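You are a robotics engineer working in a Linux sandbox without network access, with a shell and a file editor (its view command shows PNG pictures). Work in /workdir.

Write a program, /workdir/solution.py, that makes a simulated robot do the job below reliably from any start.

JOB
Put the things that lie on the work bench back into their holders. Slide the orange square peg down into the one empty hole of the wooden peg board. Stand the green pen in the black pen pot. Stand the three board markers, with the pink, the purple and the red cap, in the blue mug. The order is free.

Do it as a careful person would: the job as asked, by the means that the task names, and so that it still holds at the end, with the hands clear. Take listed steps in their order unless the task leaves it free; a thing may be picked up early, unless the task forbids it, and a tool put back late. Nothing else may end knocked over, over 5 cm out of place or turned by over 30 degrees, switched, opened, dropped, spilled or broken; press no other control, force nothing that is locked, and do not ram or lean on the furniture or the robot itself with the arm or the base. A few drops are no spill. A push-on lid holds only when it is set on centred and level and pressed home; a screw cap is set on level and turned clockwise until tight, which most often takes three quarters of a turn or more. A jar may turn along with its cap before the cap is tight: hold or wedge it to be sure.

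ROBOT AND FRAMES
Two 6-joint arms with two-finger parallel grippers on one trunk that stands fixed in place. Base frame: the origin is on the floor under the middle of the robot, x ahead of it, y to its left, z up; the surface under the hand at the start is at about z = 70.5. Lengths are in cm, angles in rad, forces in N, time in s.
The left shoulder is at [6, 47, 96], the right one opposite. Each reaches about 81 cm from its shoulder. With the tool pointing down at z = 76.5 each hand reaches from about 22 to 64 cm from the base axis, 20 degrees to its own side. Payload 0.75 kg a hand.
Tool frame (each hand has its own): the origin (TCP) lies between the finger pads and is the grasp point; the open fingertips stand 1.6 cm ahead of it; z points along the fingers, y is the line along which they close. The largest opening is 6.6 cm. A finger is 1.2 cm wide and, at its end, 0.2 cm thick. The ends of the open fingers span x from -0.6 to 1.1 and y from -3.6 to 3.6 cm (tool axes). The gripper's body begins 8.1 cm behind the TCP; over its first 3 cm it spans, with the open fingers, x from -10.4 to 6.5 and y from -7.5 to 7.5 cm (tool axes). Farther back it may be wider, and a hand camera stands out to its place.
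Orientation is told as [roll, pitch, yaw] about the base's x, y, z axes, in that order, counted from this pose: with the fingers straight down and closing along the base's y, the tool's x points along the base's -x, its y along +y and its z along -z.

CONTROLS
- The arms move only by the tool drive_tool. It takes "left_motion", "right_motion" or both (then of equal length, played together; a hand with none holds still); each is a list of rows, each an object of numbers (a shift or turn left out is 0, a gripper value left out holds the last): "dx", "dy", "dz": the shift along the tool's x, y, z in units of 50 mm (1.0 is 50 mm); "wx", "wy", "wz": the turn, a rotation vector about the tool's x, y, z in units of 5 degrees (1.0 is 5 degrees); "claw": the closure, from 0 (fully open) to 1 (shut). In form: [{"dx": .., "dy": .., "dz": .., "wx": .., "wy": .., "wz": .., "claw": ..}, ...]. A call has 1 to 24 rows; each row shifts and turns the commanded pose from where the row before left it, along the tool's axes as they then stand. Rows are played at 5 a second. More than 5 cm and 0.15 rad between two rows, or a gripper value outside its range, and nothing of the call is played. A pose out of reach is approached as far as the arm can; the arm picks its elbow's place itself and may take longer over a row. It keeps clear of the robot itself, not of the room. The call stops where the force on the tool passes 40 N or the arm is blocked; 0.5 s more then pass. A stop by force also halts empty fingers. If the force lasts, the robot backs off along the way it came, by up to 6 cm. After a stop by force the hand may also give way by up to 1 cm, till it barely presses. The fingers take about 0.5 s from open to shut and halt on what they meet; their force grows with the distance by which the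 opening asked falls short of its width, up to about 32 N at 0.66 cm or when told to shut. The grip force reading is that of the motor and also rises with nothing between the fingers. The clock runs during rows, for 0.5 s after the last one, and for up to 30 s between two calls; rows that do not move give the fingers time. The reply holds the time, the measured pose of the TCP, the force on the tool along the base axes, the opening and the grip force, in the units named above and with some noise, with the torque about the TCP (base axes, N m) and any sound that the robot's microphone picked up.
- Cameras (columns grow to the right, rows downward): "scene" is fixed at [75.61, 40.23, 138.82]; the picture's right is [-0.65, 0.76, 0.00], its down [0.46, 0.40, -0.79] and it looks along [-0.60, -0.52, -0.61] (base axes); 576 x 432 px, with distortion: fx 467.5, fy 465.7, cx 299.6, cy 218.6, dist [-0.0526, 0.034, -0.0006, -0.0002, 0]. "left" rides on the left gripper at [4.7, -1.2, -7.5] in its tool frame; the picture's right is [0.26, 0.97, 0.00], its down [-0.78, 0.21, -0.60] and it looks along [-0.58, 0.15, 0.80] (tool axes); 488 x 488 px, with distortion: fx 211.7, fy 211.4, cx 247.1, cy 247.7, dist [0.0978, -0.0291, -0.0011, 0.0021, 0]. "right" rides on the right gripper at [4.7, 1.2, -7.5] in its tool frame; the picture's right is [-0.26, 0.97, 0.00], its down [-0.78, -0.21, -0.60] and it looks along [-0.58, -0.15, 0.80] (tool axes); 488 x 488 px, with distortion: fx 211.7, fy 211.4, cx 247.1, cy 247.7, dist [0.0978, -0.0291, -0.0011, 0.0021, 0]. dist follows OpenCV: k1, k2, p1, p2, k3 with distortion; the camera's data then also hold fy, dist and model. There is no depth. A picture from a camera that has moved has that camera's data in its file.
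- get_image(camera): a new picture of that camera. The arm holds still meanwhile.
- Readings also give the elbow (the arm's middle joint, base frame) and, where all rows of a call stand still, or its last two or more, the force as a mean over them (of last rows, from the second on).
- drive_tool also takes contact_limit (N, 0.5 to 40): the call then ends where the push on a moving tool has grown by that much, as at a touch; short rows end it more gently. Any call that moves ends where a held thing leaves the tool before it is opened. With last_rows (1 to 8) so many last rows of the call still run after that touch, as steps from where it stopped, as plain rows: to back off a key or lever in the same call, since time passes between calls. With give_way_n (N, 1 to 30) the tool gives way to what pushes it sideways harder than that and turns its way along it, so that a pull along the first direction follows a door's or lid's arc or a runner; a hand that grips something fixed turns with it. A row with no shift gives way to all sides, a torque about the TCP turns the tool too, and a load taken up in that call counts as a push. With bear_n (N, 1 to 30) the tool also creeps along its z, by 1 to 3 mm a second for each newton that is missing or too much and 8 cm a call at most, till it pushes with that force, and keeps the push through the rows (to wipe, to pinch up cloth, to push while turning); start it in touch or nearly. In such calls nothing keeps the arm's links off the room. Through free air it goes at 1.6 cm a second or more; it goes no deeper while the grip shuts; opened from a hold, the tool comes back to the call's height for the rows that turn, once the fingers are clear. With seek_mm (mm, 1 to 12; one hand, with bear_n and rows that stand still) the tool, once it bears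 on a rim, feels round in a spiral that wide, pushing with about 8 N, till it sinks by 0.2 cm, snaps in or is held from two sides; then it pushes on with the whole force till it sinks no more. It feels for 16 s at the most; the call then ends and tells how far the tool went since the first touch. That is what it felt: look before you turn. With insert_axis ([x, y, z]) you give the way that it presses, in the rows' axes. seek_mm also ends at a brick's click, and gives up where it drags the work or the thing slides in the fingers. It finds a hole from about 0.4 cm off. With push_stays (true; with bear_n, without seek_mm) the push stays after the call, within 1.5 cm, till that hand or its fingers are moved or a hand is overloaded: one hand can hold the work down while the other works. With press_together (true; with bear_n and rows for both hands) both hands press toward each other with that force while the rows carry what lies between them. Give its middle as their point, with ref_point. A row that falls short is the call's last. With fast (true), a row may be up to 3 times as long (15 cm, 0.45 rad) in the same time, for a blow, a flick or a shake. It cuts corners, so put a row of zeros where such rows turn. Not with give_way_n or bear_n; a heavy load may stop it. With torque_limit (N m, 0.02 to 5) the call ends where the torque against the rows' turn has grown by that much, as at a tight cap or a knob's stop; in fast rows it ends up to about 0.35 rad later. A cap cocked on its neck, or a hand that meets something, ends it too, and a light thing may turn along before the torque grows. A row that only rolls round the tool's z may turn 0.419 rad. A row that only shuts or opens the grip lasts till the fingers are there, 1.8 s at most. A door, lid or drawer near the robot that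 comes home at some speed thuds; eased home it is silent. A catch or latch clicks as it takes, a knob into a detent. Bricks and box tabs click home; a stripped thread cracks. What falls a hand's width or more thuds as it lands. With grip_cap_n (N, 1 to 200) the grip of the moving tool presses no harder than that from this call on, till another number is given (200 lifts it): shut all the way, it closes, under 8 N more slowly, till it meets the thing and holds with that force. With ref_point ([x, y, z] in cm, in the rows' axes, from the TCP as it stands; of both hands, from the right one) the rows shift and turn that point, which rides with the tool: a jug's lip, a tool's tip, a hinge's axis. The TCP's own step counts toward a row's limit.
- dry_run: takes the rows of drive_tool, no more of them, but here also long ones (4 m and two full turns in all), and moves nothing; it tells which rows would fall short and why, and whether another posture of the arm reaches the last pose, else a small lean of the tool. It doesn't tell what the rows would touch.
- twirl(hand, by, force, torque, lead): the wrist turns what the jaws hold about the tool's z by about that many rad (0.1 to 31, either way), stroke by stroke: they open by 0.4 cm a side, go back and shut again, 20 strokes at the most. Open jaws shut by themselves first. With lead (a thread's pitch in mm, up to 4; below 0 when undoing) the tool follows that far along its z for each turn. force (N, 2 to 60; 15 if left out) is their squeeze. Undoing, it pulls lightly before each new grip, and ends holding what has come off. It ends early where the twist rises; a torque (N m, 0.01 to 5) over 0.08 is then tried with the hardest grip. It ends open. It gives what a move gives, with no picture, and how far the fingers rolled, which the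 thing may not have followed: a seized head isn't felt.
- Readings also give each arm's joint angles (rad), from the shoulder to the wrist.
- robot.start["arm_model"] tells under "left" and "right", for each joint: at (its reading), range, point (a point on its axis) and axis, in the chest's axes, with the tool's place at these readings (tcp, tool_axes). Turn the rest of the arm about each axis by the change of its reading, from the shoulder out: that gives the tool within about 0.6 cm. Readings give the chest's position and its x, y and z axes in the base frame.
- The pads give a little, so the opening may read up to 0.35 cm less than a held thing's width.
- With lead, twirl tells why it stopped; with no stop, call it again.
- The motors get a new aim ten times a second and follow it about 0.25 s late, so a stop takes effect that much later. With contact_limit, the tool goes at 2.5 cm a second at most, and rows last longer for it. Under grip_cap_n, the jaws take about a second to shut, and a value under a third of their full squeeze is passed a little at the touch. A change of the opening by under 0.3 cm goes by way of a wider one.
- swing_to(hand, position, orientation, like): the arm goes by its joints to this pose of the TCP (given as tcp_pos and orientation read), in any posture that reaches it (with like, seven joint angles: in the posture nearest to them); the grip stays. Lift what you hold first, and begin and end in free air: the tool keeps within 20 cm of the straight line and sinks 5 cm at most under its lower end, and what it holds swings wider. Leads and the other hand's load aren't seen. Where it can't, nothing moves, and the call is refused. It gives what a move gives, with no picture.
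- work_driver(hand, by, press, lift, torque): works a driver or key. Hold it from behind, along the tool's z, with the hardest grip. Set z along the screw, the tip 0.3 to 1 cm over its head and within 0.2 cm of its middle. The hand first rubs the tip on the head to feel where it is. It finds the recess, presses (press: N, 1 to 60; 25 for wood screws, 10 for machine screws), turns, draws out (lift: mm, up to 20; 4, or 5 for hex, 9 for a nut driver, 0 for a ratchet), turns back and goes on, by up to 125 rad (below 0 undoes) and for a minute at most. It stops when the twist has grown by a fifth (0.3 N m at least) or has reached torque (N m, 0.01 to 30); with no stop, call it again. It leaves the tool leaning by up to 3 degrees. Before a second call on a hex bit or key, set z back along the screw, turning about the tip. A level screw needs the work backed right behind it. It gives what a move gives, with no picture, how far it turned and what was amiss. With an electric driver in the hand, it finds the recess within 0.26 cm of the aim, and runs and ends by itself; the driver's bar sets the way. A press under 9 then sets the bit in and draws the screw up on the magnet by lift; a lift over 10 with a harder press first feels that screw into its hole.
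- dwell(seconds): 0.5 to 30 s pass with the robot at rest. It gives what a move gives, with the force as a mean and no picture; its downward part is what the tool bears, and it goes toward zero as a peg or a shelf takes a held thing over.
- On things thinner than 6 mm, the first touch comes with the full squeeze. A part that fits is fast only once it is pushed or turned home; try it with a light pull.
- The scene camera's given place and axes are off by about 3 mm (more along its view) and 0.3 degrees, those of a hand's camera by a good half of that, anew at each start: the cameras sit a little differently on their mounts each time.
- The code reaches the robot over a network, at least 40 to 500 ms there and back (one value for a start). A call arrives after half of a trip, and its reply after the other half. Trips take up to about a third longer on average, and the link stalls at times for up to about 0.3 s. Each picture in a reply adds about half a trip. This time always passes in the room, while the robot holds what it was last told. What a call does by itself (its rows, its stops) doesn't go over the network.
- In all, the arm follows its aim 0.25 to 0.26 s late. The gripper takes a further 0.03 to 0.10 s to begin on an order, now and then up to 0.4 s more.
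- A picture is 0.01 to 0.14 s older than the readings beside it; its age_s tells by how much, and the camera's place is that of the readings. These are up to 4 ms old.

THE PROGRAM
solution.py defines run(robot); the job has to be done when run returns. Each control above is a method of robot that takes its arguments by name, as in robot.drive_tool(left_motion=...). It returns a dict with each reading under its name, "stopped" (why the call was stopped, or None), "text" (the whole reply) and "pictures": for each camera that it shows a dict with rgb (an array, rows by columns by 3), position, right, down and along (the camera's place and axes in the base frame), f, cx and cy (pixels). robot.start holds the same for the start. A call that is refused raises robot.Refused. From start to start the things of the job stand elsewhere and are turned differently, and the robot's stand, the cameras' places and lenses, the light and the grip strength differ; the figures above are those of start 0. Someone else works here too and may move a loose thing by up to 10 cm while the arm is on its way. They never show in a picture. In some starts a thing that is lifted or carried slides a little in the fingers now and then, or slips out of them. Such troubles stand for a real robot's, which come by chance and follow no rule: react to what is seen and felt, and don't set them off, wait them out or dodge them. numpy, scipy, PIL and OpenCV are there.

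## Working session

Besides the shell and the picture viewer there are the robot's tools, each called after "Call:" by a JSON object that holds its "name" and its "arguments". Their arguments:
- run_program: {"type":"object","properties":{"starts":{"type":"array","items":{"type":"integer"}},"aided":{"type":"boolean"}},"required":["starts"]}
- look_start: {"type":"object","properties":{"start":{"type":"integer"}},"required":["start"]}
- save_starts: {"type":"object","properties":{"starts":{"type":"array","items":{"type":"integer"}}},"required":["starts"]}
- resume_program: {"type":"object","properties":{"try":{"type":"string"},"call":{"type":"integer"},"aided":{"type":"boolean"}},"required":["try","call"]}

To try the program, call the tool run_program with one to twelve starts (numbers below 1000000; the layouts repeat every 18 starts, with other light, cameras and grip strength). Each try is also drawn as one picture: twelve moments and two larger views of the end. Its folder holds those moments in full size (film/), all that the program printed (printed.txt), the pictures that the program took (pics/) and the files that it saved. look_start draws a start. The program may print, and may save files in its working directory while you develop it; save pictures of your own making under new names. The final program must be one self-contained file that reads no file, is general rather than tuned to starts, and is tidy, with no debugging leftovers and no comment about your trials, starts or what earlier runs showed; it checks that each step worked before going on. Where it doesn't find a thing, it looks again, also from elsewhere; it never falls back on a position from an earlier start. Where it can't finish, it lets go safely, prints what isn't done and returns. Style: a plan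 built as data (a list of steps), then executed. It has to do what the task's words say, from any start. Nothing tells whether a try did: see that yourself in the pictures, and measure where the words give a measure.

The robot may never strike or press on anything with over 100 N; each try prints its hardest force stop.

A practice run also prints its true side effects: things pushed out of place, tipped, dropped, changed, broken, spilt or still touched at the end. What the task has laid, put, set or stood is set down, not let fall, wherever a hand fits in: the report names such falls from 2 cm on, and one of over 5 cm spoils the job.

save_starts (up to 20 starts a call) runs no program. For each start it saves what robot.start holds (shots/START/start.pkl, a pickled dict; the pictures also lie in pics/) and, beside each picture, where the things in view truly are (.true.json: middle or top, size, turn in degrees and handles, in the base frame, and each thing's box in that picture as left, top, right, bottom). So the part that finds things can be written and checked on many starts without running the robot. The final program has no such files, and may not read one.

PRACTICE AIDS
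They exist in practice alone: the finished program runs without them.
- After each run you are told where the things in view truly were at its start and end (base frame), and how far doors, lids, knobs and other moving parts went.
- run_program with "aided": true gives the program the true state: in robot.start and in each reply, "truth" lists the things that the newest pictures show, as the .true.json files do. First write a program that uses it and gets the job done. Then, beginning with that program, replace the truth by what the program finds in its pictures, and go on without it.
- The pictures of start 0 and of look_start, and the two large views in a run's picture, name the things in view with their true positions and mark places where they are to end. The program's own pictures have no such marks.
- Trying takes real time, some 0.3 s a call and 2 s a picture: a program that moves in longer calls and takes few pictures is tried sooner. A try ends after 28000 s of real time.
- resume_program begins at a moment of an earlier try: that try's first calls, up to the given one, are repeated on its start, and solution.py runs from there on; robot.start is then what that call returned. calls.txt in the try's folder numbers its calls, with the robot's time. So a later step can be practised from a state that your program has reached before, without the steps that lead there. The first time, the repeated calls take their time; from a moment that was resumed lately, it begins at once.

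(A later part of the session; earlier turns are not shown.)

```bash
cd /workdir && cat src/d_arms.py src/e_sight.py
```

```text
# ---------------------------------------------------------------- the arms

UPPER_ARM, ELBOW_SET, FOREARM, TOOL = np.hypot(30, 6), np.arctan2(6, 30), 30.0, 20.0
FINGERS_DOWN = np.diag([-1.0, 1.0, -1.0])
FULL_OPENING, FINGERTIP = 6.6, 1.6
PLATFORM_EDGE, PLATFORM_TOP = 17.5, 85.2
PLATFORM = balls(corners([16.7], np.arange(-60, 61, 2), [79.3, 81.8, 84.4]), 1.0)

# The joint angles that are used: elbow up, wrist bent one way, away from the joints' ends.
JOINT_LOW = np.array([-2.9, -1.7, ELBOW_SET + 0.28, -2.9, 0.3, -2.95])
JOINT_HIGH = np.array([2.9, 1.18, 2.95, 2.9, 2.12, 2.95])
JOINT_EASE = np.array([0.3, 0.1, 0.4, 0.4, 0.35, 0.35])

# How far friction leaves each joint from its aim after it has risen, and after it has sunk.
JOINT_LAG = np.array([[-3, -6, -9, -5, -5, -4], [4, 34, 9, 4, 8, 5]]) / 1000


def shoulder(side):
    return np.array([6.0, 47.0 * side, 96.0])


def forward(side, joints):
    """The elbow's place and the tool's pose of the left (1) or right (-1) arm."""
    q = np.moveaxis(joints, -1, 0)
    swing = about(EZ, -side * q[0])
    elbow = shoulder(side) + UPPER_ARM * (swing @ about(EY, q[1] + ELBOW_SET))[..., 2]
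    forearm = swing @ about(EY, q[1] + q[2])
    tool = forearm @ about(EZ, -side * q[3]) @ about(EY, q[4]) @ about(EZ, -side * q[5])
    return elbow, frame(tool, elbow + FOREARM * forearm[..., 2] + TOOL * tool[..., 2])


def backward(side, pose):
    """The joint angles for a tool's pose; the elbow comes out straight where it is too far."""
    wrist = pose[..., :3, 3] - TOOL * pose[..., :3, 2] - shoulder(side)
    x, y, z = np.moveaxis(wrist, -1, 0)
    cosine = (norm(wrist) ** 2 - UPPER_ARM ** 2 - FOREARM ** 2) / (2 * UPPER_ARM * FOREARM)
    swing, bend = np.arctan2(y, x), np.arccos(np.clip(cosine, -1, 1))
    lean = (np.arctan2(np.hypot(x, y), z)
            - np.arctan2(FOREARM * np.sin(bend), UPPER_ARM + FOREARM * np.cos(bend)))
    rest = about(EY, -lean - bend) @ about(EZ, -swing) @ pose[..., :3, :3]
    return np.stack([-side * swing, lean - ELBOW_SET, bend + ELBOW_SET,
                     -side * np.arctan2(rest[..., 1, 2], rest[..., 0, 2]),
                     np.arccos(np.clip(rest[..., 2, 2], -1, 1)),
                     -side * np.arctan2(rest[..., 2, 1], -rest[..., 2, 0])], -1)


def strain(joints):
    """A cost that grows toward the ends of the joints' ranges and is endless beyond them."""
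    room = np.minimum(joints - JOINT_LOW, JOINT_HIGH - joints) / JOINT_EASE
    return np.where(room.min(-1) < 0, np.inf, (ramp(room, 1, 0) ** 2).sum(-1))


def eased(count):
    return np.sin(np.linspace(0, np.pi / 2, count + 1)[1:]) ** 2


FINGER = Solid.around(np.vstack([corners([-half, half], across, [along]) for along, half, across in (
    (FINGERTIP, 0.6, (0.0, 0.22)), (-5.2, 2.7, (0.85, 3.0)), (-7.3, 2.7, (1.1, 3.0)))]))
LINK = Solid.around(drum(4.2, [-3, 33], 8))


def fingers(opening):
    return [FINGER.at(frame(about(EZ, turn)) @ frame(None, opening / 2 * EY)) for turn in (0, np.pi)]


def hand_body(side):
    """Rail, camera, bracket and wrist in the tool's axes."""
    return [Solid.around(points) for points in (
        corners([-3.6, 2.6], [-7.5, 7.5], [-10.5, -7.3]),
        corners([2, 6.5], [-2.3 * side, -0.1 * side], [-9.6, -7.0]),
        corners([-11.4, -3], [-2.6, 2.6], [-16, -10.8]),
        drum(3.9, [-23.5, -10.5], 8))]


class Arm:
    """One arm: where it truly is, and how to bring it somewhere in spite of its friction."""

    def __init__(self, robot, hand):
        self.robot, self.hand, self.side = robot, hand, 1 if hand == "left" else -1
        self.body = hand_body(self.side)
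        self.offsets, self.base, self.mount_error = np.zeros(6), np.eye(4), np.eye(4)
        self.lag = JOINT_LAG.copy()
        self.load, self.grip = None, None   # the held thing, and the tool's pose in its axes
        self.take_readings(robot.start)
        self.aim, self.aim_known = self.joints, False
        camera = View(robot.start["pictures"][hand]).pose
        self.mount = inverse(forward(self.side, self.joints)[1]) @ camera

    def take_readings(self, reply):
        turn = Rotation.from_euler("xyz", reply[self.hand + "_orientation"]).as_matrix()
        self.joints = backward(self.side, frame(turn @ FINGERS_DOWN, reply[self.hand + "_tcp_pos"]))
        self.opening = reply[self.hand + "_grip_width"]

    def links(self, joints):
        elbow, tool = forward(self.side, joints + self.offsets)
        return carry(self.base, elbow), self.base @ tool

    @property
    def pose(self):
        return self.links(self.joints)[1]

    def camera(self, joints):
        return self.links(joints)[1] @ self.mount @ self.mount_error

    def solve(self, poses):
        return backward(self.side, inverse(self.base) @ poses) - self.offsets

    def solids(self):
        elbow, tool = self.links(self.joints)
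        parts = [part.at(tool) for part in fingers(self.opening) + self.body]
        for end in (shoulder(self.side), carry(tool, -TOOL * EZ)):
            axis = unit(end - elbow)
            parts.append(LINK.at(frame(about(unit(np.cross(EZ, axis)), np.arccos(axis[2])), elbow)))
        return parts

    def rows(self, aims):
        """Rows for drive_tool that lead from the present aim through these."""
        poses = [forward(self.side, self.aim)[1]]
        for last, aim in zip([self.aim, *aims], aims):
            change = difference(forward(self.side, aim)[1], poses[-1])
            count = int(max(norm(change[:3]) / 4.4, norm(change[3:]) / 0.135)) + 1
            poses.extend(forward(self.side, np.linspace(last, aim, count + 1)[1:])[1])
        steps = inverse(poses[:-1]) @ np.array(poses[1:])
        values = np.c_[steps[:, :3, 3] / 5, np.degrees(spin_of(steps[:, :3, :3])) / 5]
        return [dict(zip(("dx", "dy", "dz", "wx", "wy", "wz"), row)) for row in values.tolist()]

    def drive(self, rows, **options):
        for first in range(0, len(rows), 24):
            reply = self.robot.drive_tool(**{self.hand + "_motion": rows[first:first + 24]}, **options)
            self.take_readings(reply)
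            if reply["stopped"]:
                self.aim, self.aim_known = self.joints - self.lag.mean(0), False
                raise Trouble(f"the {self.hand} arm stopped: {reply['stopped']}")

    def follow(self, path, free=True):
        """Moves through these joint angles, each joint led by as much as it lags."""
        start = goal = self.joints
        lead, sinking, aims = self.aim - start, np.zeros(6, int), []
        moved = np.zeros(6, bool)
        for joints in path:
            moves = np.abs(joints - goal) > 6e-4
            sinking = np.where(moves, joints < goal, sinking)
            lead = np.where(moves, -self.lag[sinking, range(6)], lead)
            if not aims:
                aims.append(start + lead)
            goal, moved = np.where(moves, joints, goal), moved | moves
            aims.append(goal + lead)
        rows, self.aim = self.rows(aims + 2 * aims[-1:]), aims[-1]
        self.drive(rows)
        if free and self.aim_known:
            miss = moved * np.clip(self.joints - goal, -0.015, 0.015)
            self.lag += 0.2 * miss
            self.lag[sinking, range(6)] += 0.45 * miss
            self.lag = np.sort(np.clip(self.lag, JOINT_LAG - 0.035, JOINT_LAG + 0.035), 0)

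    def slide(self, pose, step=1.0, free=True):
        """Moves the tool along a straight line."""
        start = self.pose
        change = difference(pose, start)
        shares = eased(int(apart(pose, start) / step) + 2)[:, None]
        path = self.solve(frame(spin(shares * change[3:]) @ start[:3, :3],
                                start[:3, 3] + shares * change[:3]))
        if np.abs(np.diff(np.vstack([self.joints, path]), axis=0)).max() > 0.4:
            raise Trouble(f"the {self.hand} arm cannot move straight there")
        self.follow(path, free)

    def nudge(self, point, goal, free=True):
        """Brings a point of the tool a short way to the goal, leaving the wrist as it is."""
        now = carry(self.pose, point)
        slopes = (carry(self.links(self.joints + 1e-4 * np.eye(6)[:3])[1], point) - now) / 1e-4
        change = np.r_[np.linalg.solve(slopes.T, goal - now), 0, 0, 0]
        count = int(norm(goal - now) / 0.4) + 1
        self.follow(self.joints + eased(count)[:, None] * change, free)

    def settle(self, point, goal, sideways, upward, tries=4):
        """Nudges till the point is within these distances of the goal; tells whether it is."""
        for left in range(tries, -1, -1):
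            miss = goal - carry(self.pose, point)
            if norm(miss[:2]) < sideways and abs(miss[2]) < upward:
                return True
            if left:
                self.nudge(point, goal)
        return False

    def swing(self, joints):
        """Moves by the joints in free air, after which the aim is known exactly."""
        pose = forward(self.side, joints)[1]
        angles = Rotation.from_matrix(pose[:3, :3] @ FINGERS_DOWN).as_euler("xyz")
        reply = self.robot.swing_to(hand=self.hand, position=pose[:3, 3].tolist(),
                                    orientation=angles.tolist(), like=np.insert(joints, 2, 0).tolist())
        self.take_readings(reply)
        self.aim, self.aim_known = joints, not reply["stopped"]
        if reply["stopped"]:
            self.aim = self.joints - self.lag.mean(0)
            raise Trouble(f"the {self.hand} arm stopped: {reply['stopped']}")

    def open_to(self, opening, rows=3):
        widths = np.linspace(self.opening, opening, rows + 1)[1:]
        self.drive([{"claw": float(np.clip(1 - width / FULL_OPENING, 0, 1))}
                    for width in (*widths, opening)])


class Calibration:
    """Fits the joints' offsets, the cameras' mounts and the robot's place to camera poses."""

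    SPREAD = np.array(2 * ([0.05] * 6 + [0.15] * 3 + [0.003] * 3) + [0.6] * 3 + [0.005] * 3)
    NOISE = np.diag([0.05] * 3 + [0.002] * 3) ** 2

    def __init__(self, arms):
        self.arms = arms
        self.values = np.zeros(len(self.SPREAD))
        self.samples = {arm: [] for arm in arms}

    def apply(self, values):
        *own, shared = np.split(values * self.SPREAD, [12, 24])
        middle = frame(None, (40, 0, BENCH))
        for arm, part in zip(self.arms, own):
            arm.offsets, arm.mount_error = part[:6], twist(part[6:])
            arm.base = middle @ twist(shared) @ inverse(middle)

    def misses(self, values):
        self.apply(values)
        misses = [values]
        for arm, samples in self.samples.items():
            if samples:
                joints, poses, scales = map(np.array, zip(*samples))
                miss = np.einsum("nij,nj->ni", scales, difference(arm.camera(joints), poses))
                misses.append((miss / (1 + (miss ** 2).sum(1, keepdims=True) / 25) ** 0.25).ravel())
        return np.concatenate(misses)

    def add(self, arm, joints, pose, weight):
        spread = 50 * np.linalg.inv(weight) + self.NOISE
        self.samples[arm].append((joints, pose, np.linalg.inv(np.linalg.cholesky(spread))))
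        self.values = least_squares(self.misses, self.values, max_nfev=25, ftol=1e-4).x
        self.apply(self.values)


# ---------------------------------------------------------------- keeping track of the things

@dataclass(eq=False)
class Thing:
    name: str
    model: Model
    pose: np.ndarray = None     # None while it is lost
    holder: "Thing" = None      # the holder in which it stands
    fresh: bool = False         # whether the last look showed it

    def solids(self):
        return [solid.at(self.pose) for solid in self.model.solids]

    def spheres(self, pose=None):
        pose = self.pose if pose is None else pose
        return np.c_[carry(pose, self.model.spheres[:, :3]), self.model.spheres[:, 3]]

    def stands_in(self, holder, pose):
        """Whether a rod in this pose reaches from the holder's floor up through its mouth."""
        foot, head = sorted(self.model.ends(inverse(holder.pose) @ pose), key=lambda end: end[2])
        model = holder.model
        at_mouth = foot + (head - foot) * (model.height - foot[2]) / max(head[2] - foot[2], 1)
        if isinstance(model, Board):
            return foot[2] < model.floor + 0.6 and norm(at_mouth[:2] - (0, model.empty)) < 0.8
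        return (foot[2] < model.floor + 2 and head[2] > model.height
                and max(norm(foot[:2]), norm(at_mouth[:2])) < model.inner - self.model.radius + 0.7)


def overlap(spheres, others):
    gaps = norm(spheres[:, None, :3] - others[:, :3]) - spheres[:, None, 3] - others[:, 3]
    return (gaps.min(1) < -0.3).mean()


class Sight:
    """Takes pictures; learns from them where the hands and the things are."""

    SURE, LIKELY = 0.82, 0.66

    def __init__(self, robot, arms, things):
        self.robot, self.arms, self.things = robot, arms, things
        self.calibration = Calibration(arms)
        self.hues = {name: [] for name in ("scene", "left", "right")}
        self.grain = None

    def picture(self, camera):
        return self.robot.get_image(camera=camera)["pictures"][camera]

    def with_known_hue(self, camera, view):
        if view.wood.mean() > 0.12 or not self.hues[camera]:
            self.hues[camera].append(view.hue_of_wood())
        view.wood_hue = np.nanmedian(self.hues[camera], 0)
        return view

    def scene_view(self):
        screens = [solid for arm in self.arms for solid in arm.solids()]
        return self.with_known_hue("scene", View(self.picture("scene"), screens, slack=0.2))

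    def hand_view(self, arm, picture=None):
        view = View(picture or self.picture(arm.hand), slack=0.03)
        joints = backward(arm.side, view.pose @ inverse(arm.mount))

        def place_view():
            view.pose = arm.camera(joints)
            view.screens = [finger.at(arm.links(joints)[1]) for finger in fingers(arm.opening)]

        place_view()
        found = self.grain.locate(view, 8 if len(self.calibration.samples[arm]) < 2 else 2)
        if found:
            self.calibration.add(arm, joints, *found)
            place_view()
        return self.with_known_hue(arm.hand, view)

    def is_calibrated(self, arm):
        return len(self.calibration.samples[arm]) >= 4

    def solids(self, *without):
        return [solid for thing in self.things if thing.pose is not None and thing not in without
                for solid in thing.solids()]

    def look(self, arm=None):
        views = ([self.hand_view(arm)] if arm else []) + [self.scene_view()]
        self.update(views)
        return views

    def update(self, views):
        held = [arm.load for arm in self.arms]
        for arm in self.arms:
            if arm.load:
                self.follow_held(arm, views)
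        lost = {}
        for thing in self.things:
            if thing not in held and not thing.holder:
                fits = self.follow_resting(thing, views)
                if fits is not None:
                    lost[thing] = fits
        self.find_again(lost, views)
        for thing in self.things:
            if isinstance(thing.model, (Cup, Board)) and thing.pose is not None:
                self.follow_contents(thing, views)
                if thing.fresh:
                    self.find_details(thing, views)

    def move(self, thing, pose):
        for content in self.things:
            if content.holder is thing and thing.pose is not None:
                content.pose = pose @ inverse(thing.pose) @ content.pose
        thing.pose, thing.fresh = pose, True

    def follow_resting(self, thing, views):
        """Updates a thing that is about where it was; else gives the fits found so far."""
        thing.fresh = False
        if thing.pose is None:
            return []
        fit = refine(thing.model, thing.pose, views, on_bench(thing.model, 0.7), 0.7,
                     self.solids(thing))
        if fit.score > self.SURE:
            self.move(thing, fit.pose)
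        elif fit.seen > 0.45:
            return [fit]
        return None

    def find_again(self, lost, views):
        """Searches all views for the lost things and gives each the best place that is free."""
        others = self.solids(*lost)
        fits = [(thing, fit) for thing in lost for fit in lost[thing]]
        fits += [(thing, fit) for thing in lost for view in views
                 for fit in search(thing.model, view, views, others)]
        for thing, fit in sorted(fits, key=lambda pair: -pair[1].score):
            taken = [other.spheres() for other in self.things if other.pose is not None
                     and other.holder is not thing and (other.fresh or other not in lost)]
            if (not thing.fresh and fit.score > self.LIKELY
                    and all(overlap(thing.spheres(fit.pose), other) < 0.2 for other in taken)):
                self.move(thing, fit.pose)

    def find_details(self, thing, views):
        model, others = thing.model, self.solids(thing)
        if isinstance(model, Mug):
            thing.pose = model.oriented(thing.pose, views, others)
        if isinstance(model, Board) and not any(other.holder is thing for other in self.things):
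            votes = model.emptiness(thing.pose, views, others)
            if np.diff(np.sort(votes))[-1] > 0.25 and model.HOLES[np.argmax(votes)] != model.empty:
                thing.model = Board(model.HOLES[np.argmax(votes)])

    def follow_contents(self, holder, views):
        """Updates what stands in a holder; a rod in a cup may have leaned over to anywhere."""
        contents = [thing for thing in self.things if thing.holder is holder]
        fits = {thing: refine_standing(thing.model, thing.pose, views, self.solids(thing))
                for thing in contents}
        doubtful = [thing for thing in contents if fits[thing].score < self.SURE
                    or not thing.stands_in(holder, fits[thing].pose)]
        for thing in contents:
            thing.fresh = thing not in doubtful
            if thing.fresh:
                thing.pose = fits[thing].pose
        found = [(thing, fits[thing]) for thing in doubtful]
        if holder.fresh and isinstance(holder.model, Cup):
            others = self.solids(*doubtful)
            found += [(thing, fit) for thing in doubtful for fit in search_cup(
                thing.model, np.sign(thing.pose[2, 2]), holder.model, holder.pose[:3, 3], views, others)]
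        for thing, fit in sorted(found, key=lambda pair: -pair[1].score):
            taken = [other.spheres() for other in contents if other.fresh]
            if (not thing.fresh and fit.score > self.LIKELY and thing.stands_in(holder, fit.pose)
                    and all(overlap(thing.spheres(fit.pose), other) < 0.4 for other in taken)):
                thing.pose, thing.fresh = fit.pose, True

    def follow_held(self, arm, views):
        """Measures how the held thing sits between the fingers."""
        thing, tool = arm.load, arm.pose
        x, y, z = tool[:3, :3].T
        moves = freedom([0.4 * x, 0.1 * y, 0.25 * z], [0.02 * x, 0.12 * y, 0.02 * z])
        pivot, others = carry(tool, 0.8 * EZ), self.solids(thing)
        thing.pose = tool @ inverse(arm.grip)
        down = -np.sign(arm.grip[2, 3]) * thing.pose[:3, 2]
        best = refine(thing.model, thing.pose, views, moves, 0.7, others, pivot)
        if best.score < self.SURE:
            for slip, turn in product((0, 1, -1), (0, 0.2, -0.2, 0.45, -0.45, 0.8, -0.8)):
                guess = (frame(about(y, turn), pivot) @ shifted(thing.pose, slip * down - pivot))
                fit = refine(thing.model, guess, views, moves, 0.9, others, pivot)
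                if fit.score > best.score + 0.03:
                    best = fit
        thing.fresh = best.score > self.LIKELY
        if thing.fresh:
            thing.pose, arm.grip = best.pose, inverse(best.pose) @ tool
```

```bash
cd /workdir && cat src/f_planner.py
```

```text
# ---------------------------------------------------------------- planning

QUARTERS = np.arange(4) * np.pi / 2
TIP_CLEARANCE = 0.12
CAMERA = np.array([4.7, 0, -7.5])


@dataclass
class Seats:
    """Poses in which a thing may be left, their costs, and from how high it comes down to them."""
    poses: np.ndarray
    costs: np.ndarray
    rise: float


@dataclass
class Reach:
    """How a hand takes or leaves a thing."""
    arm: Arm
    pose: np.ndarray    # the tool's
    grip: np.ndarray    # the tool's pose in the thing's axes
    opening: float
    rise: float
    cost: float

    def raised(self, height):
        return shifted(self.pose, height * EZ)


def grips_of(model, choices):
    """Grips across the rod, at several angles to it and with the camera on either side."""
    leans = (25, 35, 45, 55, 65, 90) if model.square else (56, 64, 72, 80, 90, 100)
    for (end, distance, cost), lean, flip in product(choices, np.radians(leans), (1, -1)):
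        along = np.cos(lean) * end * EZ + np.sin(lean) * EX
        across = flip * end * EY
        middle = end * (distance - model.length / 2) * EZ
        grip = frame(np.c_[np.cross(across, along), across, along], middle - 0.8 * along)
        # A peg is aimed by sight, so the camera should not look straight along it.
        blind = model.square * ramp(abs(carry(grip, CAMERA)[0]), 5, 1.5)
        yield grip, cost + 1.5 * blind


def upright(model, feet):
    """Poses of a rod that stands in these frames on either of its ends."""
    ways = frame(about(EY, np.array([0, np.pi])), model.length / 2 * EZ)
    return (feet[:, None] @ ways).reshape(-1, 4, 4)


def lowest(poses, solids):
    return carry(poses, np.vstack([solid.points for solid in solids]))[..., 2].min(-1)


def hand_gap(tools, solids, spheres):
    local = carry(inverse(tools), spheres[:, :3])
    return np.min([(solid.gap(local) - spheres[:, 3]).min(-1) for solid in solids], 0)


def crowding(gap):
    return np.inf if gap < 0.2 else 3 * ramp(gap, 1.6, 0.2) ** 2


class Planner:
    """Chooses grips, places and ways that the arms can reach without touching anything."""

    def __init__(self, sight):
        self.sight, self.arms, self.things = sight, sight.arms, sight.things
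        self.failures = []      # poses of the tool at which something went wrong

    def obstacles(self, *without):
        return np.vstack([PLATFORM] + [thing.spheres() for thing in self.things
                                       if thing.pose is not None and thing not in without])

    def clearance(self, arm, joints, opening, spheres):
        """For each row of joint angles, the room left around the arm."""
        elbows, tools = arm.links(joints)
        spheres = spheres[norm(spheres[:, None, :3] - tools[::3, :3, 3]).min(1) < 36]
        spheres = np.vstack([spheres, PLATFORM[0]])
        as_read = forward(arm.side, joints)[1]
        points = carry(tools, np.vstack([part.points for part in fingers(opening) + arm.body]))
        return np.min([
            hand_gap(tools, fingers(opening), spheres),
            hand_gap(tools, arm.body, spheres) - 0.4,
            hand_gap(as_read, arm.body, PLATFORM[np.abs(PLATFORM[:, 1] - as_read[0, 1, 3]) < 30]) + 0.1,
            segment_gap(spheres, elbows, carry(tools, -TOOL * EZ)) - 4.2,
            lowest(tools, arm.body) - BENCH - 2.3,
            np.maximum(points[..., 0] - PLATFORM_EDGE, points[..., 2] - PLATFORM_TOP).min(-1)], 0)

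    def choose(self, arm, tools, costs, grips, opening, rise, spheres, bound):
        """The cheapest of the tool's poses to which the arm can come straight down, or None."""
        heights = np.r_[0, 1.5, np.linspace(3, rise, 4)][:, None] * EZ
        costs = costs + np.maximum(strain(arm.solve(tools)),
                                   strain(arm.solve(shifted(tools, rise * EZ))))
        for failed in self.failures:
            costs = costs + 1.5 * (apart(tools, failed) < 1.5)
        best = None
        for index in np.argsort(costs)[:40]:
            if costs[index] >= bound:
                break
            joints = arm.solve(shifted(tools[index], heights))
            if np.isinf(strain(joints)).any() or np.abs(np.diff(joints, axis=0)).max() > 1:
                continue
            cost = costs[index] + crowding(self.clearance(arm, joints, opening, spheres).min())
            if cost < bound:
                best, bound = Reach(arm, tools[index], grips[index], opening, rise, cost), cost
        return best

    def take(self, arm, thing, grip, pose=None, near=None):
        """The best way to take the thing with about this grip, or None."""
        model, pose = thing.model, thing.pose if pose is None else pose
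        rolls = QUARTERS if model.square else np.array([0, 0.17, -0.17])
        rolled, opening = pose @ frame(about(EZ, rolls)), 2 * model.radius + 1.4
        tools = rolled @ grip
        short = BENCH + TIP_CLEARANCE - lowest(tools, fingers(opening))
        back = np.maximum(short, 0) / np.maximum(-tools[:, 2, 2], 0.01)
        grips = grip @ frame(None, -back[:, None] * EZ)
        costs = np.where(back < 0.7, 6 * back ** 2, np.inf)
        if near is not None:
            costs = np.where(apart(tools, near) < 6, costs, np.inf)
        return self.choose(arm, rolled @ grips, costs, grips, opening, 6.0,
                           self.obstacles(thing), np.inf)

    def leave(self, arm, thing, grip, seats, bound=np.inf, near=None):
        """The best way to leave a thing that is held with this grip on one of the seats, or None."""
        opening = 2 * thing.model.radius + 1.2
        tools = seats.poses @ grip
        lift = np.maximum(BENCH + TIP_CLEARANCE - lowest(tools, fingers(opening)), 0)
        usable = (lift < 1.5) & (tools[:, 2, 3] > seats.poses[:, 2, 3] - 1)
        if not usable.any():
            return None
        tools, costs = shifted(tools, lift[:, None] * EZ)[usable], (seats.costs + lift)[usable]
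        if near is not None:
            costs = costs + 0.15 * np.minimum(apart(tools, near), 8)
        return self.choose(arm, tools, costs, [grip] * len(tools), opening, seats.rise,
                           self.obstacles(thing), bound)

    def transfer(self, thing, seats, choices):
        """The best way to take the thing such that the same hand can leave it on a seat."""
        takes = []
        for arm, (grip, cost) in product(self.arms, grips_of(thing.model, choices)):
            take = self.take(arm, thing, grip)
            if take:
                takes.append((take.cost + cost, take))
        best, bound = None, np.inf
        for cost, take in sorted(takes, key=lambda pair: pair[0]):
            leave = cost < bound and self.leave(take.arm, thing, take.grip, seats, bound - cost)
            if leave:
                best, bound = take, cost + leave.cost
        return best, bound

    def seats_in(self, holder, thing):
        if isinstance(holder.model, Board):
            board = holder.model
            feet = holder.pose @ frame(about(EZ, QUARTERS), (0, board.empty, board.floor + 0.1))
            return Seats(upright(thing.model, feet), np.zeros(8), 8.5)
        return self.seats_in_cup(holder, thing)

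    def seats_in_cup(self, holder, thing):
        """Leaning toward the rim, each way along the line with most room beside the others."""
        cup, rod = holder.model, thing.model
        play = cup.inner - rod.radius
        others = np.vstack([np.zeros((0, 4))] + [other.spheres() for other in self.things
                                                  if other.holder is holder and other is not thing])
        spots = np.vstack([0 * EZ, 0.3 * play * circle(6), 0.7 * play * circle(12)])
        feet, costs = [], []
        for outward in circle(12):
            axes = unit((play - 0.55) * outward + (cup.height - cup.floor) * EZ - spots)
            starts = holder.pose[:3, 3] + spots + (cup.floor + 0.45) * EZ
            gaps = np.min([segment_gap(others, starts + up * EZ, starts + up * EZ + rod.length * axes)
                           for up in range(0, 15, 2)], 0) - rod.radius
            leans = np.arccos(axes[:, 2])
            cost = 2 * np.maximum(0.8 - gaps, 0) ** 2 + 0.25 * norm(spots - 0.35 * play * outward)
            best = np.argmin(cost)
            tilt = about(unit(np.cross(EZ, axes[best])), leans[best])
            for higher, turn in product((0, 1.1), about(EZ, np.arange(24) * np.pi / 12)):
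                feet.append(frame(tilt @ turn, starts[best] + higher * EZ))
                costs.append(cost[best] + 3 * higher)
        rise = (rod.length if len(others) else cup.height - cup.floor) + 1.5
        return Seats(upright(rod, np.array(feet)), np.repeat(costs, 2), rise)

    def seats_on_bench(self, thing):
        """Free places on the bench, in all the ways in which the thing can rest there."""
        model, spheres = thing.model, self.obstacles(thing)
        ways = [about(EZ, yaw) @ stance[:3, :3] @ about(EY, flip)
                for stance in model.stances for yaw in np.arange(12) * np.pi / 6
                for flip in ((0, np.pi) if stance[2, 2] > 0.5 else (0,))]
        poses = []
        for way, place in product(ways, corners(np.arange(28, 50, 4), np.arange(-24, 25, 4), [0])):
            height = model.length / 2 if abs(way[2, 2]) > 0.5 else model.radius
            poses.append(frame(way, place + (BENCH + height + 0.08) * EZ))
        poses = np.array(poses)
        ends = model.ends(poses)
        gaps = segment_gap(spheres * [1, 1, 0, 1], *np.moveaxis(ends * [1, 1, 1e-3], 1, 0)) - model.radius
        bare = np.array([self.sight.grain.is_bare(np.linspace(*pair, 12)) for pair in ends])
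        costs = ramp(gaps, 4, 1.5) + 4 * (1 - bare)
        return Seats(poses[gaps > 1.5], costs[gaps > 1.5], 6.0)

    def seats_on_the_way(self, thing, holder):
        """Places on the bench from which a hand can bring the thing into its holder."""
        seats, goal = self.seats_on_bench(thing), self.seats_in(holder, thing)
        onward, ways = [], []
        for arm, (grip, cost) in product(self.arms, grips_of(thing.model, thing.model.grips)):
            leave = self.leave(arm, thing, grip, goal)
            if leave:
                ways.append((arm, grip, cost + leave.cost))
                onward.append(cost + leave.cost + strain(arm.solve(seats.poses @ grip)))
        costs = np.full(len(seats.costs), np.inf)
        if ways:
            guesses = seats.costs + np.array(onward)
            for index in np.argsort(guesses.min(0))[:200]:
                for arm, grip, cost in (ways[i] for i in np.argsort(guesses[:, index])[:3]):
                    take = self.take(arm, thing, grip, seats.poses[index])
                    if take:
                        costs[index] = seats.costs[index] + cost + take.cost
                        break
        usable = np.isfinite(costs)
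        return Seats(seats.poses[usable], costs[usable], seats.rise)

    def route(self, arm, goal):
        """Joint angles that lead to the goal, with the arm lifted no more than is needed."""
        spheres = self.obstacles(arm.load)
        best, shortfall = None, 1.0
        for lifts in sorted(product((0, 0.08, 0.18, 0.32, 0.5), repeat=2), key=sum):
            up, down = np.outer(lifts, np.eye(6)[1])
            stations = [arm.joints, arm.joints - up, goal - down, goal]
            path = [arm.joints]
            for start, end in zip(stations, stations[1:]):
                effort = np.abs(end - start) @ [60, 60, 45, 12, 25, 0] / 2.2
                count = int(max(effort, np.abs(end - start).max() / 0.08, 0) + 2.9)
                path.extend(start + eased(count)[:, None] * (end - start) if (end != start).any() else [])
            path = np.array(path)
            tools = arm.links(path)[1]
            gaps = self.clearance(arm, path, arm.opening, spheres)
            low = lowest(tools, fingers(arm.opening))
            if arm.load:
                ends = arm.load.model.ends(tools @ inverse(arm.grip))
                radius = 1.3 * arm.load.model.radius
                gaps = np.minimum(gaps, segment_gap(spheres, ends[:, 0], ends[:, 1]) - radius)
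                low = np.minimum(low, ends[..., 2].min(1) - radius)
            gaps = np.minimum(gaps, low - BENCH - 2)
            gone = np.r_[0, np.cumsum(apart(tools[1:], tools[:-1]))]
            needed = np.minimum(gaps[0] + 0.15 * gone, gaps[-1] + 0.15 * (gone[-1] - gone))
            lack = (np.minimum(needed - 0.3, 3.0) - gaps).max()
            if lack < shortfall:
                best, shortfall = path[1:], lack
            if lack <= 0:
                break
        if best is None:
            raise Trouble(f"no clear way for the {arm.hand} arm")
        return best
```

```bash
cd /workdir && cat src/g_job.py src/z_debug.py dev/build.sh dev/replay.py dev/show.py dev/logs.py
```

```text
# ---------------------------------------------------------------- the job

# Poses of the left tool as (place, heading, tilt, roll); the right one's are mirrored.
PARKED = ((14, 26, 102), -1.2, 0.0, 0.0)
VIEWPOINTS = (((33, 16, 95), -0.85, 0.0, 1.5), ((36, 22, 95), -0.7, 0.0, -1.4),
              ((44, 8, 97), -0.8, 0.6, -2.5), ((30, 12, 96), -0.9, 0.0, 0.3),
              ((48, 22, 98), -0.5, 0.5, 2.4), ((28, 32, 97), -0.6, 0.0, -0.4))
TCP = np.zeros(3)


def posture(arm, place, heading, tilt, roll):
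    turn = (about(EZ, heading * arm.side) @ about(EY, -tilt) @ FINGERS_DOWN
            @ about(EZ, roll * arm.side))
    return backward(arm.side, frame(turn, np.multiply(place, (1, arm.side, 1))))


def foot_in_tool(arm):
    """The lower end of the held thing, in the tool's axes."""
    return carry(inverse(arm.grip), -np.sign(arm.grip[2, 3]) * arm.load.model.length / 2 * EZ)


def is_holding(arm):
    return bool(arm.load) and -0.5 < arm.opening - 2 * arm.load.model.radius < 0.4


class Job:
    def __init__(self, robot):
        self.robot = robot
        self.arms = [Arm(robot, "left"), Arm(robot, "right")]
        self.things = {name: Thing(name, model) for name, model in (
            ("peg board", Board()), ("blue mug", Mug()), ("pen pot", Pot()),
            ("orange peg", Peg()), ("green pen", Pen()), ("pink marker", Marker("pink")),
            ("purple marker", Marker("purple")), ("red marker", Marker("red")))}
        self.sight = Sight(robot, self.arms, list(self.things.values()))
        self.planner = Planner(self.sight)
        self.headroom = {}      # for an arm that has gone down: the height at which it is clear

    # -------- getting about

    def travel(self, arm, joints):
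        for other in self.arms:
            if other is not arm and np.abs(other.joints - posture(other, *PARKED)).max() > 0.2:
                self.go(other, posture(other, *PARKED))
        self.go(arm, joints)

    def go(self, arm, joints):
        self.rise(arm)
        if not arm.aim_known:
            arm.swing(arm.joints - arm.lag.mean(0))
        arm.follow(self.planner.route(arm, joints))

    def rise(self, arm):
        height = self.headroom.pop(arm, 0) - arm.pose[2, 3]
        if height > 0.5:
            arm.slide(shifted(arm.pose, height * EZ))

    def park(self):
        for arm in self.arms:
            if np.abs(arm.joints - posture(arm, *PARKED)).max() > 0.2:
                self.go(arm, posture(arm, *PARKED))

    # -------- looking

    def get_to_know_bench(self):
        for arm in self.arms:
            arm.swing(posture(arm, *PARKED))
        view = self.sight.scene_view()
        self.sight.grain = GrainMap(view)
        self.sight.update([view])
        for arm in reversed(self.arms):
            self.sight.hand_view(arm, self.robot.start["pictures"][arm.hand])
            for viewpoint in VIEWPOINTS:
                if not self.sight.is_calibrated(arm):
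                    self.travel(arm, posture(arm, *viewpoint))
                    view = self.sight.hand_view(arm)
            if not self.sight.is_calibrated(arm):
                raise Trouble(f"the {arm.hand} camera does not recognise the bench")
            self.sight.update([view, self.sight.scene_view()])

    def find(self, *things):
        """Looks from more and more places till each of the things has been seen."""
        missing = set(things)
        tours = [(arm, viewpoint) for viewpoint in VIEWPOINTS for arm in self.arms]
        for arm, viewpoint in [(None, None), (None, PARKED), *sorted(tours, key=lambda t: t[0].side)]:
            if arm:
                self.travel(arm, posture(arm, *viewpoint))
            elif viewpoint:
                self.park()
            self.sight.look(arm)
            missing = {thing for thing in missing
                       if not thing.fresh or getattr(thing.model, "empty", 0) is None}
            if not missing:
                return
        raise Trouble("cannot find the " + " or the ".join(thing.name for thing in missing))

    # -------- taking and leaving

    def take(self, thing, reach):
        arm, planned_for = reach.arm, thing.pose
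        self.travel(arm, arm.solve(reach.raised(reach.rise)))
        arm.open_to(reach.opening)
        self.sight.look(arm)
        if not thing.fresh or apart(thing.pose, planned_for) > 4:
            raise Trouble(f"the {thing.name} is not where it was")
        reach = self.planner.take(arm, thing, reach.grip, near=reach.pose)
        if not reach:
            raise Trouble(f"no room to take the {thing.name}")
        self.headroom[arm] = reach.pose[2, 3] + reach.rise
        arm.slide(reach.raised(3.5))
        arm.settle(TCP, reach.raised(3.5)[:3, 3], 0.15, 0.4)
        arm.slide(reach.raised(0.5), 0.7)
        arm.settle(TCP, reach.raised(0.5)[:3, 3], 0.15, 0.25)
        arm.nudge(TCP, reach.pose[:3, 3], free=False)
        arm.settle(TCP, reach.pose[:3, 3], 0.25, 0.1, 2)
        if apart(arm.pose, reach.pose) > 0.8:
            self.planner.failures.append(reach.pose)
            raise Trouble(f"the hand did not get down to the {thing.name}")
        grip = reach.grip @ inverse(reach.pose) @ arm.pose
        arm.open_to(2 * thing.model.radius + 0.2)
        arm.open_to(0, 2)
        arm.load, arm.grip = thing, shifted(grip, -grip[1, 3] * EY)
        if not is_holding(arm):
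            arm.load = None
            arm.open_to(reach.opening)
            self.planner.failures.append(reach.pose)
            raise Trouble(f"the fingers missed the {thing.name}")
        self.rise(arm)

    def aim_at(self, arm, seats, near=None):
        if not is_holding(arm):
            raise Trouble(f"the {arm.load.name} slipped out")
        reach = self.planner.leave(arm, arm.load, arm.grip, seats, near=near)
        if not reach:
            raise Trouble(f"no way to put down the {arm.load.name} as it is held")
        return reach

    def bring_over(self, arm, seats_now):
        """Carries the held thing above a seat, and looks till both are found as expected."""
        reach = self.aim_at(arm, seats_now())
        for _ in range(4):
            self.travel(arm, arm.solve(reach.raised(reach.rise)))
            self.sight.look(arm)
            reach = self.aim_at(arm, seats_now(), near=reach.pose)
            if apart(reach.raised(reach.rise), arm.pose) < 3:
                self.headroom[arm] = reach.pose[2, 3] + reach.rise
                return reach
        raise Trouble(f"the {arm.load.name} does not come to rest above its place")

    def lower(self, arm, reach, height):
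        """Goes straight down in stages to this height above the seat; stops at what is in the way."""
        foot, start = foot_in_tool(arm), arm.pose[2, 3] - reach.pose[2, 3]
        for level in np.linspace(start, height, int(abs(start - height) / 2.5) + 2):
            arm.slide(reach.raised(level), 0.8)
            goal = carry(reach.raised(level), foot)
            if not arm.settle(foot, goal, 0.25, 0.3, 2) and norm(carry(arm.pose, foot) - goal) > 0.6:
                self.planner.failures.append(reach.pose)
                raise Trouble(f"the {arm.load.name} met something on its way down")

    def let_go(self, arm, opening):
        thing = arm.load
        thing.pose = arm.pose @ inverse(arm.grip)
        arm.open_to(opening, 4)
        arm.load = None
        axis = thing.pose[:3, 2] * np.sign(thing.pose[2, 2])
        arm.slide(shifted(arm.pose, 4 * (axis if axis[2] > 0.8 else EZ)), 0.7)
        self.rise(arm)

    def lay_down(self, arm, seats):
        reach = self.bring_over(arm, lambda: seats)
        self.lower(arm, reach, 0)
        self.let_go(arm, reach.opening)

    def lower_into_cup(self, arm, cup, reach):
        self.lower(arm, reach, 0)
        self.sight.look(arm)
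        foot = carry(inverse(cup.pose) @ arm.pose, foot_in_tool(arm))
        if not is_holding(arm) or norm(foot[:2]) > cup.model.inner or foot[2] > cup.model.floor + 2:
            raise Trouble(f"the {arm.load.name} did not get down into the {cup.name}")

    def lower_into_hole(self, arm, board, reach):
        depth = board.model.height - board.model.floor - 0.1
        for bias in (0 * EX, 0 * EX, *(0.13 * circle(4))):
            self.lower(arm, reach, depth + 0.8)
            self.sight.look(arm)
            reach = self.aim_at(arm, self.planner.seats_in(board, arm.load), near=reach.pose)
            if apart(reach.raised(depth + 0.8), arm.pose) > 2:
                raise Trouble(f"the {board.name} is not where it was")
            foot = foot_in_tool(arm)
            mouth = carry(reach.raised(depth), foot) + bias
            arm.slide(reach.raised(depth + 0.6), 0.3)
            arm.settle(foot, mouth + 0.25 * EZ, 0.05, 0.1, 8)
            for level in (-0.1, -0.45, -0.9):
                arm.nudge(foot, mouth + level * EZ, free=False)
            if carry(arm.pose, foot)[2] < mouth[2] - 0.55:
                for level in (-1.5, -2.1, -depth):
                    arm.nudge(foot, mouth + level * EZ, free=False)
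                if carry(arm.pose, foot)[2] < mouth[2] - depth + 0.5:
                    return
        raise Trouble(f"the {arm.load.name} does not go into the hole")

    def put(self, name, holder_name):
        thing, holder = self.things[name], self.things[holder_name]
        self.find(thing, holder)
        reach = self.planner.transfer(thing, self.planner.seats_in(holder, thing), thing.model.grips)[0]
        if not reach:
            seats = self.planner.seats_on_the_way(thing, holder)
            grips = thing.model.grips + [(1, thing.model.length / 2 - 0.5, 0.0)]
            reach = self.planner.transfer(thing, seats, grips)[0]
            if not reach:
                raise Trouble(f"no hand can take the {name}")
            self.take(thing, reach)
            self.lay_down(reach.arm, seats)
            self.park()
            self.find(thing, holder)
            reach = self.planner.transfer(thing, self.planner.seats_in(holder, thing), thing.model.grips)[0]
            if not reach:
                raise Trouble(f"no hand can bring the {name} to the {holder_name}")
        arm = reach.arm
        self.take(thing, reach)
        reach = self.bring_over(arm, lambda: self.planner.seats_in(holder, thing))
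        (self.lower_into_hole if thing.model.square else self.lower_into_cup)(arm, holder, reach)
        self.let_go(arm, reach.opening)
        thing.holder = holder
        self.sight.look(arm)

    def recover(self):
        """Puts down what a hand still holds and gets both hands clear."""
        for arm in self.arms:
            if arm.load and not is_holding(arm):
                arm.load.pose, arm.load = None, None
            self.rise(arm)
            if arm.load:
                self.lay_down(arm, self.planner.seats_on_bench(arm.load))


@dataclass
class Step:
    action: str
    arguments: tuple = ()
    tries: int = 5

    def __str__(self):
        return " ".join([self.action.replace("_", " "), " in the ".join(self.arguments)]).strip()


PLAN = [
    Step("get_to_know_bench"),
    Step("put", ("orange peg", "peg board")),
    Step("put", ("pink marker", "blue mug")),
    Step("put", ("purple marker", "blue mug")),
    Step("put", ("red marker", "blue mug")),
    Step("put", ("green pen", "pen pot")),
]


def run(robot):
    job = Job(robot)
    queue, undone = [(step, 1) for step in PLAN], []
    while queue:
        step, attempt = queue.pop(0)
        try:
            getattr(job, step.action)(*step.arguments)
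            print(f"done: {step}")
        except (Trouble, robot.Refused) as trouble:
            print(f"trouble: {step}: {trouble}")
            job.recover()
            if attempt < step.tries:
                queue.insert(0, (step, attempt + 1))
            else:
                undone.append(step)
    job.park()
    print("not done: " + ", ".join(map(str, undone)) if undone else "all done")


# ================================================================ DEBUG ONLY
import pickle as _pk, time as _tm, traceback as _tb, builtins as _bi
np.set_printoptions(precision=2, suppress=True, linewidth=200)
_LOG, _LINES, _ST = [], [], {"t": 0.0, "calls": 0, "truth": None, "pics": []}
def dbg(*a): _LINES.append("[%3d %5.1f] " % (_ST["calls"], _ST["t"]) + " ".join(str(x) for x in a))
def print(*a):
    dbg("PRINT", *a)
    if not str(a[0]).startswith("done"): _bi.print("[%d]" % _ST["calls"], *a)
class _Spy:
    def __init__(s, r): s.r, s.start, s.Refused = r, r.start, r.Refused
    def __getattr__(s, n):
        def f(**k):
            out = getattr(s.r, n)(**k); _ST["calls"] += 1; _ST["t"] = out.get("t", _ST["t"])
            if out.get("truth"): _ST["truth"] = out["truth"]
            if out.get("stopped") or "short" in out["text"] or "sound" in out["text"] or "heard" in out["text"]:
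                dbg("REPLY", n, [l for l in out["text"].split("\n") if not l.startswith(("left_", "right_", "chest", "t:"))])
            return out
        return f
def _wrap(cls, name, after=None, before=None):
    f = getattr(cls, name)
    def g(self, *a, **k):
        b = before(self, *a, **k) if before else None
        r = f(self, *a, **k)
        if after: after(self, r, b, *a, **k)
        return r
    setattr(cls, name, g)
def _state(s):
    return dict(things={t.name: (None if t.pose is None else t.pose.copy(), t.holder and t.holder.name, t.fresh, getattr(t.model, "empty", None)) for t in s.things},
                arms=[dict(joints=a.joints.copy(), opening=a.opening, load=a.load and a.load.name, grip=a.grip, offsets=a.offsets.copy(), base=a.base.copy(), mount=a.mount, mount_error=a.mount_error, lag=a.lag.copy()) for a in s.arms])
def _vd(v): return dict(rgb=cv2.imencode(".png", v.rgb.astype(np.uint8))[1], pose=v.pose, focal=v.focal, centre=v.centre, dist=v.dist, slack=v.slack, hue=v.wood_hue)
def _upd(s, r, b, views):
    a = _state(s); _LOG.append(dict(call=_ST["calls"], before=b[0], after=a, views=[_vd(v) for v in views], truth=_ST["truth"]))
    out = []
    for t in s.things:
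        p0 = b[0]["things"][t.name][0]
        if t.pose is None: out.append(t.name + " LOST")
        elif not t.fresh: out.append(t.name + " unseen")
        elif p0 is None: out.append("%s at %s" % (t.name, t.pose[:3, 3]))
        elif not any(x.load is t for x in s.arms) and norm(t.pose[:3, 3] - p0[:3, 3]) > 0.5: out.append("%s moved %s" % (t.name, t.pose[:3, 3] - p0[:3, 3]))
    for x, y in zip(s.arms, b[0]["arms"]):
        if x.load:
            d = difference(inverse(x.grip), inverse(y["grip"])); out.append("HOLD %s d%s %s" % (x.load.name, d[:3], np.degrees(d[3:]).round(1)))
    dbg("look#%d %.1fs" % (len(_LOG) - 1, _tm.process_time() - b[1]), "; ".join(out))
_wrap(Sight, "update", _upd, lambda s, v: (_state(s), _tm.process_time()))
def _cal(s, r, b, arm, joints, pose, weight):
    d = difference(arm.camera(joints), pose); dbg("  calib", arm.hand, len(s.samples[arm]), "pred %.2f/%.2f" % (norm(b[:3]), np.degrees(norm(b[3:]))), "res %.2f/%.2f" % (norm(d[:3]), np.degrees(norm(d[3:]))))
_wrap(Calibration, "add", _cal, lambda s, arm, joints, pose, weight: difference(arm.camera(joints), pose))
_wrap(GrainMap, "locate", lambda s, r, b, *a: r is None and dbg("  calib none"))
def _desc(r):
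    end = -np.sign(r.grip[2, 3])
    return "%s end%+d d%.1f a%.0f f%+.0f cost%.1f at%s q%s" % (r.arm.hand, end, r.grip[2, 3], np.degrees(np.arccos(r.grip[2, 2] * end)), r.grip[1, 1] * end, r.cost, r.pose[:3, 3], r.arm.solve(r.pose))
_wrap(Job, "take", lambda s, r, b, t, reach: dbg("took width", reach.arm.opening), lambda s, t, reach: dbg("TAKE", t.name, _desc(reach)))
_wrap(Job, "aim_at", lambda s, r, b, *a, **k: dbg("aim", _desc(r)))
_wrap(Job, "let_go", None, lambda s, arm, o: dbg("LET GO foot", carry(arm.pose, foot_in_tool(arm)), "width", arm.opening))
_wrap(Arm, "nudge", lambda s, r, b, p, g, free=True: dbg("    nudge mm", (b * 10).round(1), "->", ((carry(s.pose, p) - g) * 10).round(1)), lambda s, p, g, free=True: carry(s.pose, p) - g)
_run = run
def run(robot):
    try: _run(_Spy(robot))
    except Exception: _bi.print(_tb.format_exc()[-1500:])
    finally:
        _bi.print("cpu %.0f" % _tm.process_time())
        open("log.txt", "w").write("\n".join(_LINES) + "\n"); _pk.dump(_LOG, open("log.pkl", "wb"))
#!/bin/bash
cd /workdir; cat src/[a-y]_*.py > dev/sol.py; cp dev/sol.py solution.py
if [ "$1" = debug ]; then cat src/z_debug.py >> solution.py; fi
from logs import *
import sol,time
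# replay.py RUN [thing span look...] : sequential replay of the tracker, with errors against truth
def true_centres(T,base):
    o={}
    for t in T or []:
        if 'centre' in t: o.setdefault(t['name'],[]).append((carry(base,t['centre']),t))
    return o
def err(t,C):
    n={'orange peg':'square peg','green pen':'pen','blue mug':'mug'}.get(t.name,'board marker' if 'marker' in t.name else t.name)
    if n not in C or t.pose is None: return np.nan
    p=t.pose[:3,3]
    if 'marker' in n: p=carry(t.pose,[0,0,-0.875])
    if n=='mug': return min(norm((c-1.9*about(EZ,np.radians(x['yaw']))[:,0]-p)[:2]) for c,x in C[n])
    if n in('pen pot','peg board'): return min(norm((c-p)[:2]) for c,x in C[n])
    return min(norm(c-p) for c,x in C[n])
last={}
_j=sol.judge
def judge(model,pose,views,others):
    f=_j(model,pose,views,others);last[pose.tobytes()]=f;last.setdefault(id(model),[]).append(f);return f
sol.judge=judge
def replay(run,show=None,upto=999):
    L=load_log(run);prev=None;tiles=[]
    for k,e in enumerate(L[:upto+1]):
        J=sight_of(e['before'])
        if prev:
            for n,t in J.things.items():
                b,a=e['before']['things'][n],L[k-1]['after']['things'][n]
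                if b[0] is not None and a[0] is not None and np.allclose(b[0],a[0]) or k==1: t.pose,t.model=prev.things[n].pose,prev.things[n].model
            for a,p in zip(J.arms,prev.arms):
                if a.load and p.load and a.load.name==p.load.name: a.grip=p.grip
        V=[view_of(d,J) for d in e['views']];last.clear();t0=time.time();J.sight.update(V);t0=time.time()-t0
        C=true_centres(e['truth'],L[-1]['after']['arms'][0]['base']);out=[]
        for n,t in J.things.items():
            fs=last.get(id(t.model),[]);f=last.get(t.pose.tobytes()) if t.pose is not None else None
            f=f or (max(fs,key=lambda f:f.score) if fs else Fit(None,0,0,0))
            tag='H' if any(a.load is t for a in J.arms) else 'S' if t.holder else ''
            out.append('%s%s%s %.2f%s e%.1f'%(n.split()[0][:4] if 'marker' in n else n.split()[1][:4],tag,'' if t.fresh else '?',f.score,'*' if len(fs)>1 else '',err(t,C)))
        print('%2d %d %.1fs'%(k,len(V),t0),' | '.join(out),flush=True);prev=J
        if show and k in show[2]:
            t=[t for n,t in J.things.items() if show[0] in n]
            for v in V:
                im=tile(v,J,t[0].pose[:3,3] if t and t[0].pose is not None else None,400,show[1]);cv2.putText(im,str(k),(4,16),0,0.6,(255,255,255),2);tiles.append(im)
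    if tiles: sheet(tiles,4)
if __name__=='__main__':
    sh=(sys.argv[2],float(sys.argv[3]),list(map(int,sys.argv[4:]))) if len(sys.argv)>2 else None
    replay(sys.argv[1],sh,max(sh[2]) if sh else 999)
from logs import *
# show.py RUN thing|- span look...
L=load_log(sys.argv[1]);tiles=[]
for k in map(int,sys.argv[4:]):
    e=L[k];J=sight_of(e['after']);t=[t for n,t in J.things.items() if sys.argv[2] in n]
    for d in e['views']:
        im=tile(view_of(d,J),J,t[0].pose[:3,3] if t and t[0].pose is not None else None,400,float(sys.argv[3]));cv2.putText(im,str(k),(4,16),0,0.6,(255,255,255),2);tiles.append(im)
sheet(tiles,4)
import sys,pickle,glob
from sol import *
np.set_printoptions(precision=2,suppress=True,linewidth=200)
def rundir(r): return glob.glob(f'/workdir/runs/{r}*')[0]
def load_log(r): return pickle.load(open(rundir(r)+'/log.pkl','rb'))
def view_of(d,J):
    p=d['pose'];v=View(dict(rgb=cv2.imdecode(d['rgb'],1),position=p[:3,3],right=p[:3,0],down=p[:3,1],along=p[:3,2],f=d['focal'][0],fy=d['focal'][1],cx=d['centre'][0],cy=d['centre'][1],dist=d['dist']),[],d['slack'])
    if d['slack']>0.1: v.screens=[s for a in J.arms for s in a.solids()]
    else:
        a=min(J.arms,key=lambda a:norm(a.pose[:3,3]-v.eye));v.screens=[f.at(a.pose) for f in fingers(a.opening)]
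    v.wood_hue=d['hue'];return v
class Rb: pass
from base import load
def sight_of(st):
    r=Rb();r.start=load(0);r.Refused=KeyError;J=Job(r)
    for n,(p,h,f,e) in st['things'].items():
        t=J.things[n];t.pose,t.holder,t.fresh=p,J.things.get(h),f
        if n=='peg board': t.model=Board(e)
    for a,d in zip(J.arms,st['arms']):
        for k,v in d.items(): setattr(a,k,v)
        a.load=J.things.get(d['load'])
    return J
def draw(im,view,model,pose,k,col,others=()):
    p,o,l,_=model.seen_edges(pose,view,others)
    for u in view.project(p): cv2.circle(im,tuple(((u+.5)*k-.5).round().astype(int).tolist()),1 if k>2.5 else 0,col,-1) if k>2.5 else cv2.rectangle(im,tuple(((u+.5)*k-.5).round().astype(int).tolist()),tuple(((u+.5)*k+.5).round().astype(int).tolist()),col,-1)
def tile(v,J,centre=None,size=480,span=None,marks=True):
    if centre is None: k=size/v.size[1];u=v.size/2
    else:
        k=float(np.clip(size/(span*v.focal[0]/norm(centre-v.eye)),size/488,8));u=v.project(centre)
    im=cv2.resize(v.rgb.astype(np.uint8),None,fx=k,fy=k,interpolation=cv2.INTER_CUBIC)
    for t in J.things.values():
        if t.pose is not None and marks: draw(im,v,t.model,t.pose,k,(0,255,0) if t.fresh else (255,255,0),J.sight.solids(t))
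    return cv2.getRectSubPix(im,(size,size),tuple((u*k).tolist()))
def sheet(tiles,cols,name='/workdir/dev/a.png'):
    tiles=tiles+[tiles[0]*0]*(-len(tiles)%cols)
    cv2.imwrite(name,np.vstack([np.hstack(tiles[i:i+cols]) for i in range(0,len(tiles),cols)])[...,::-1])
```

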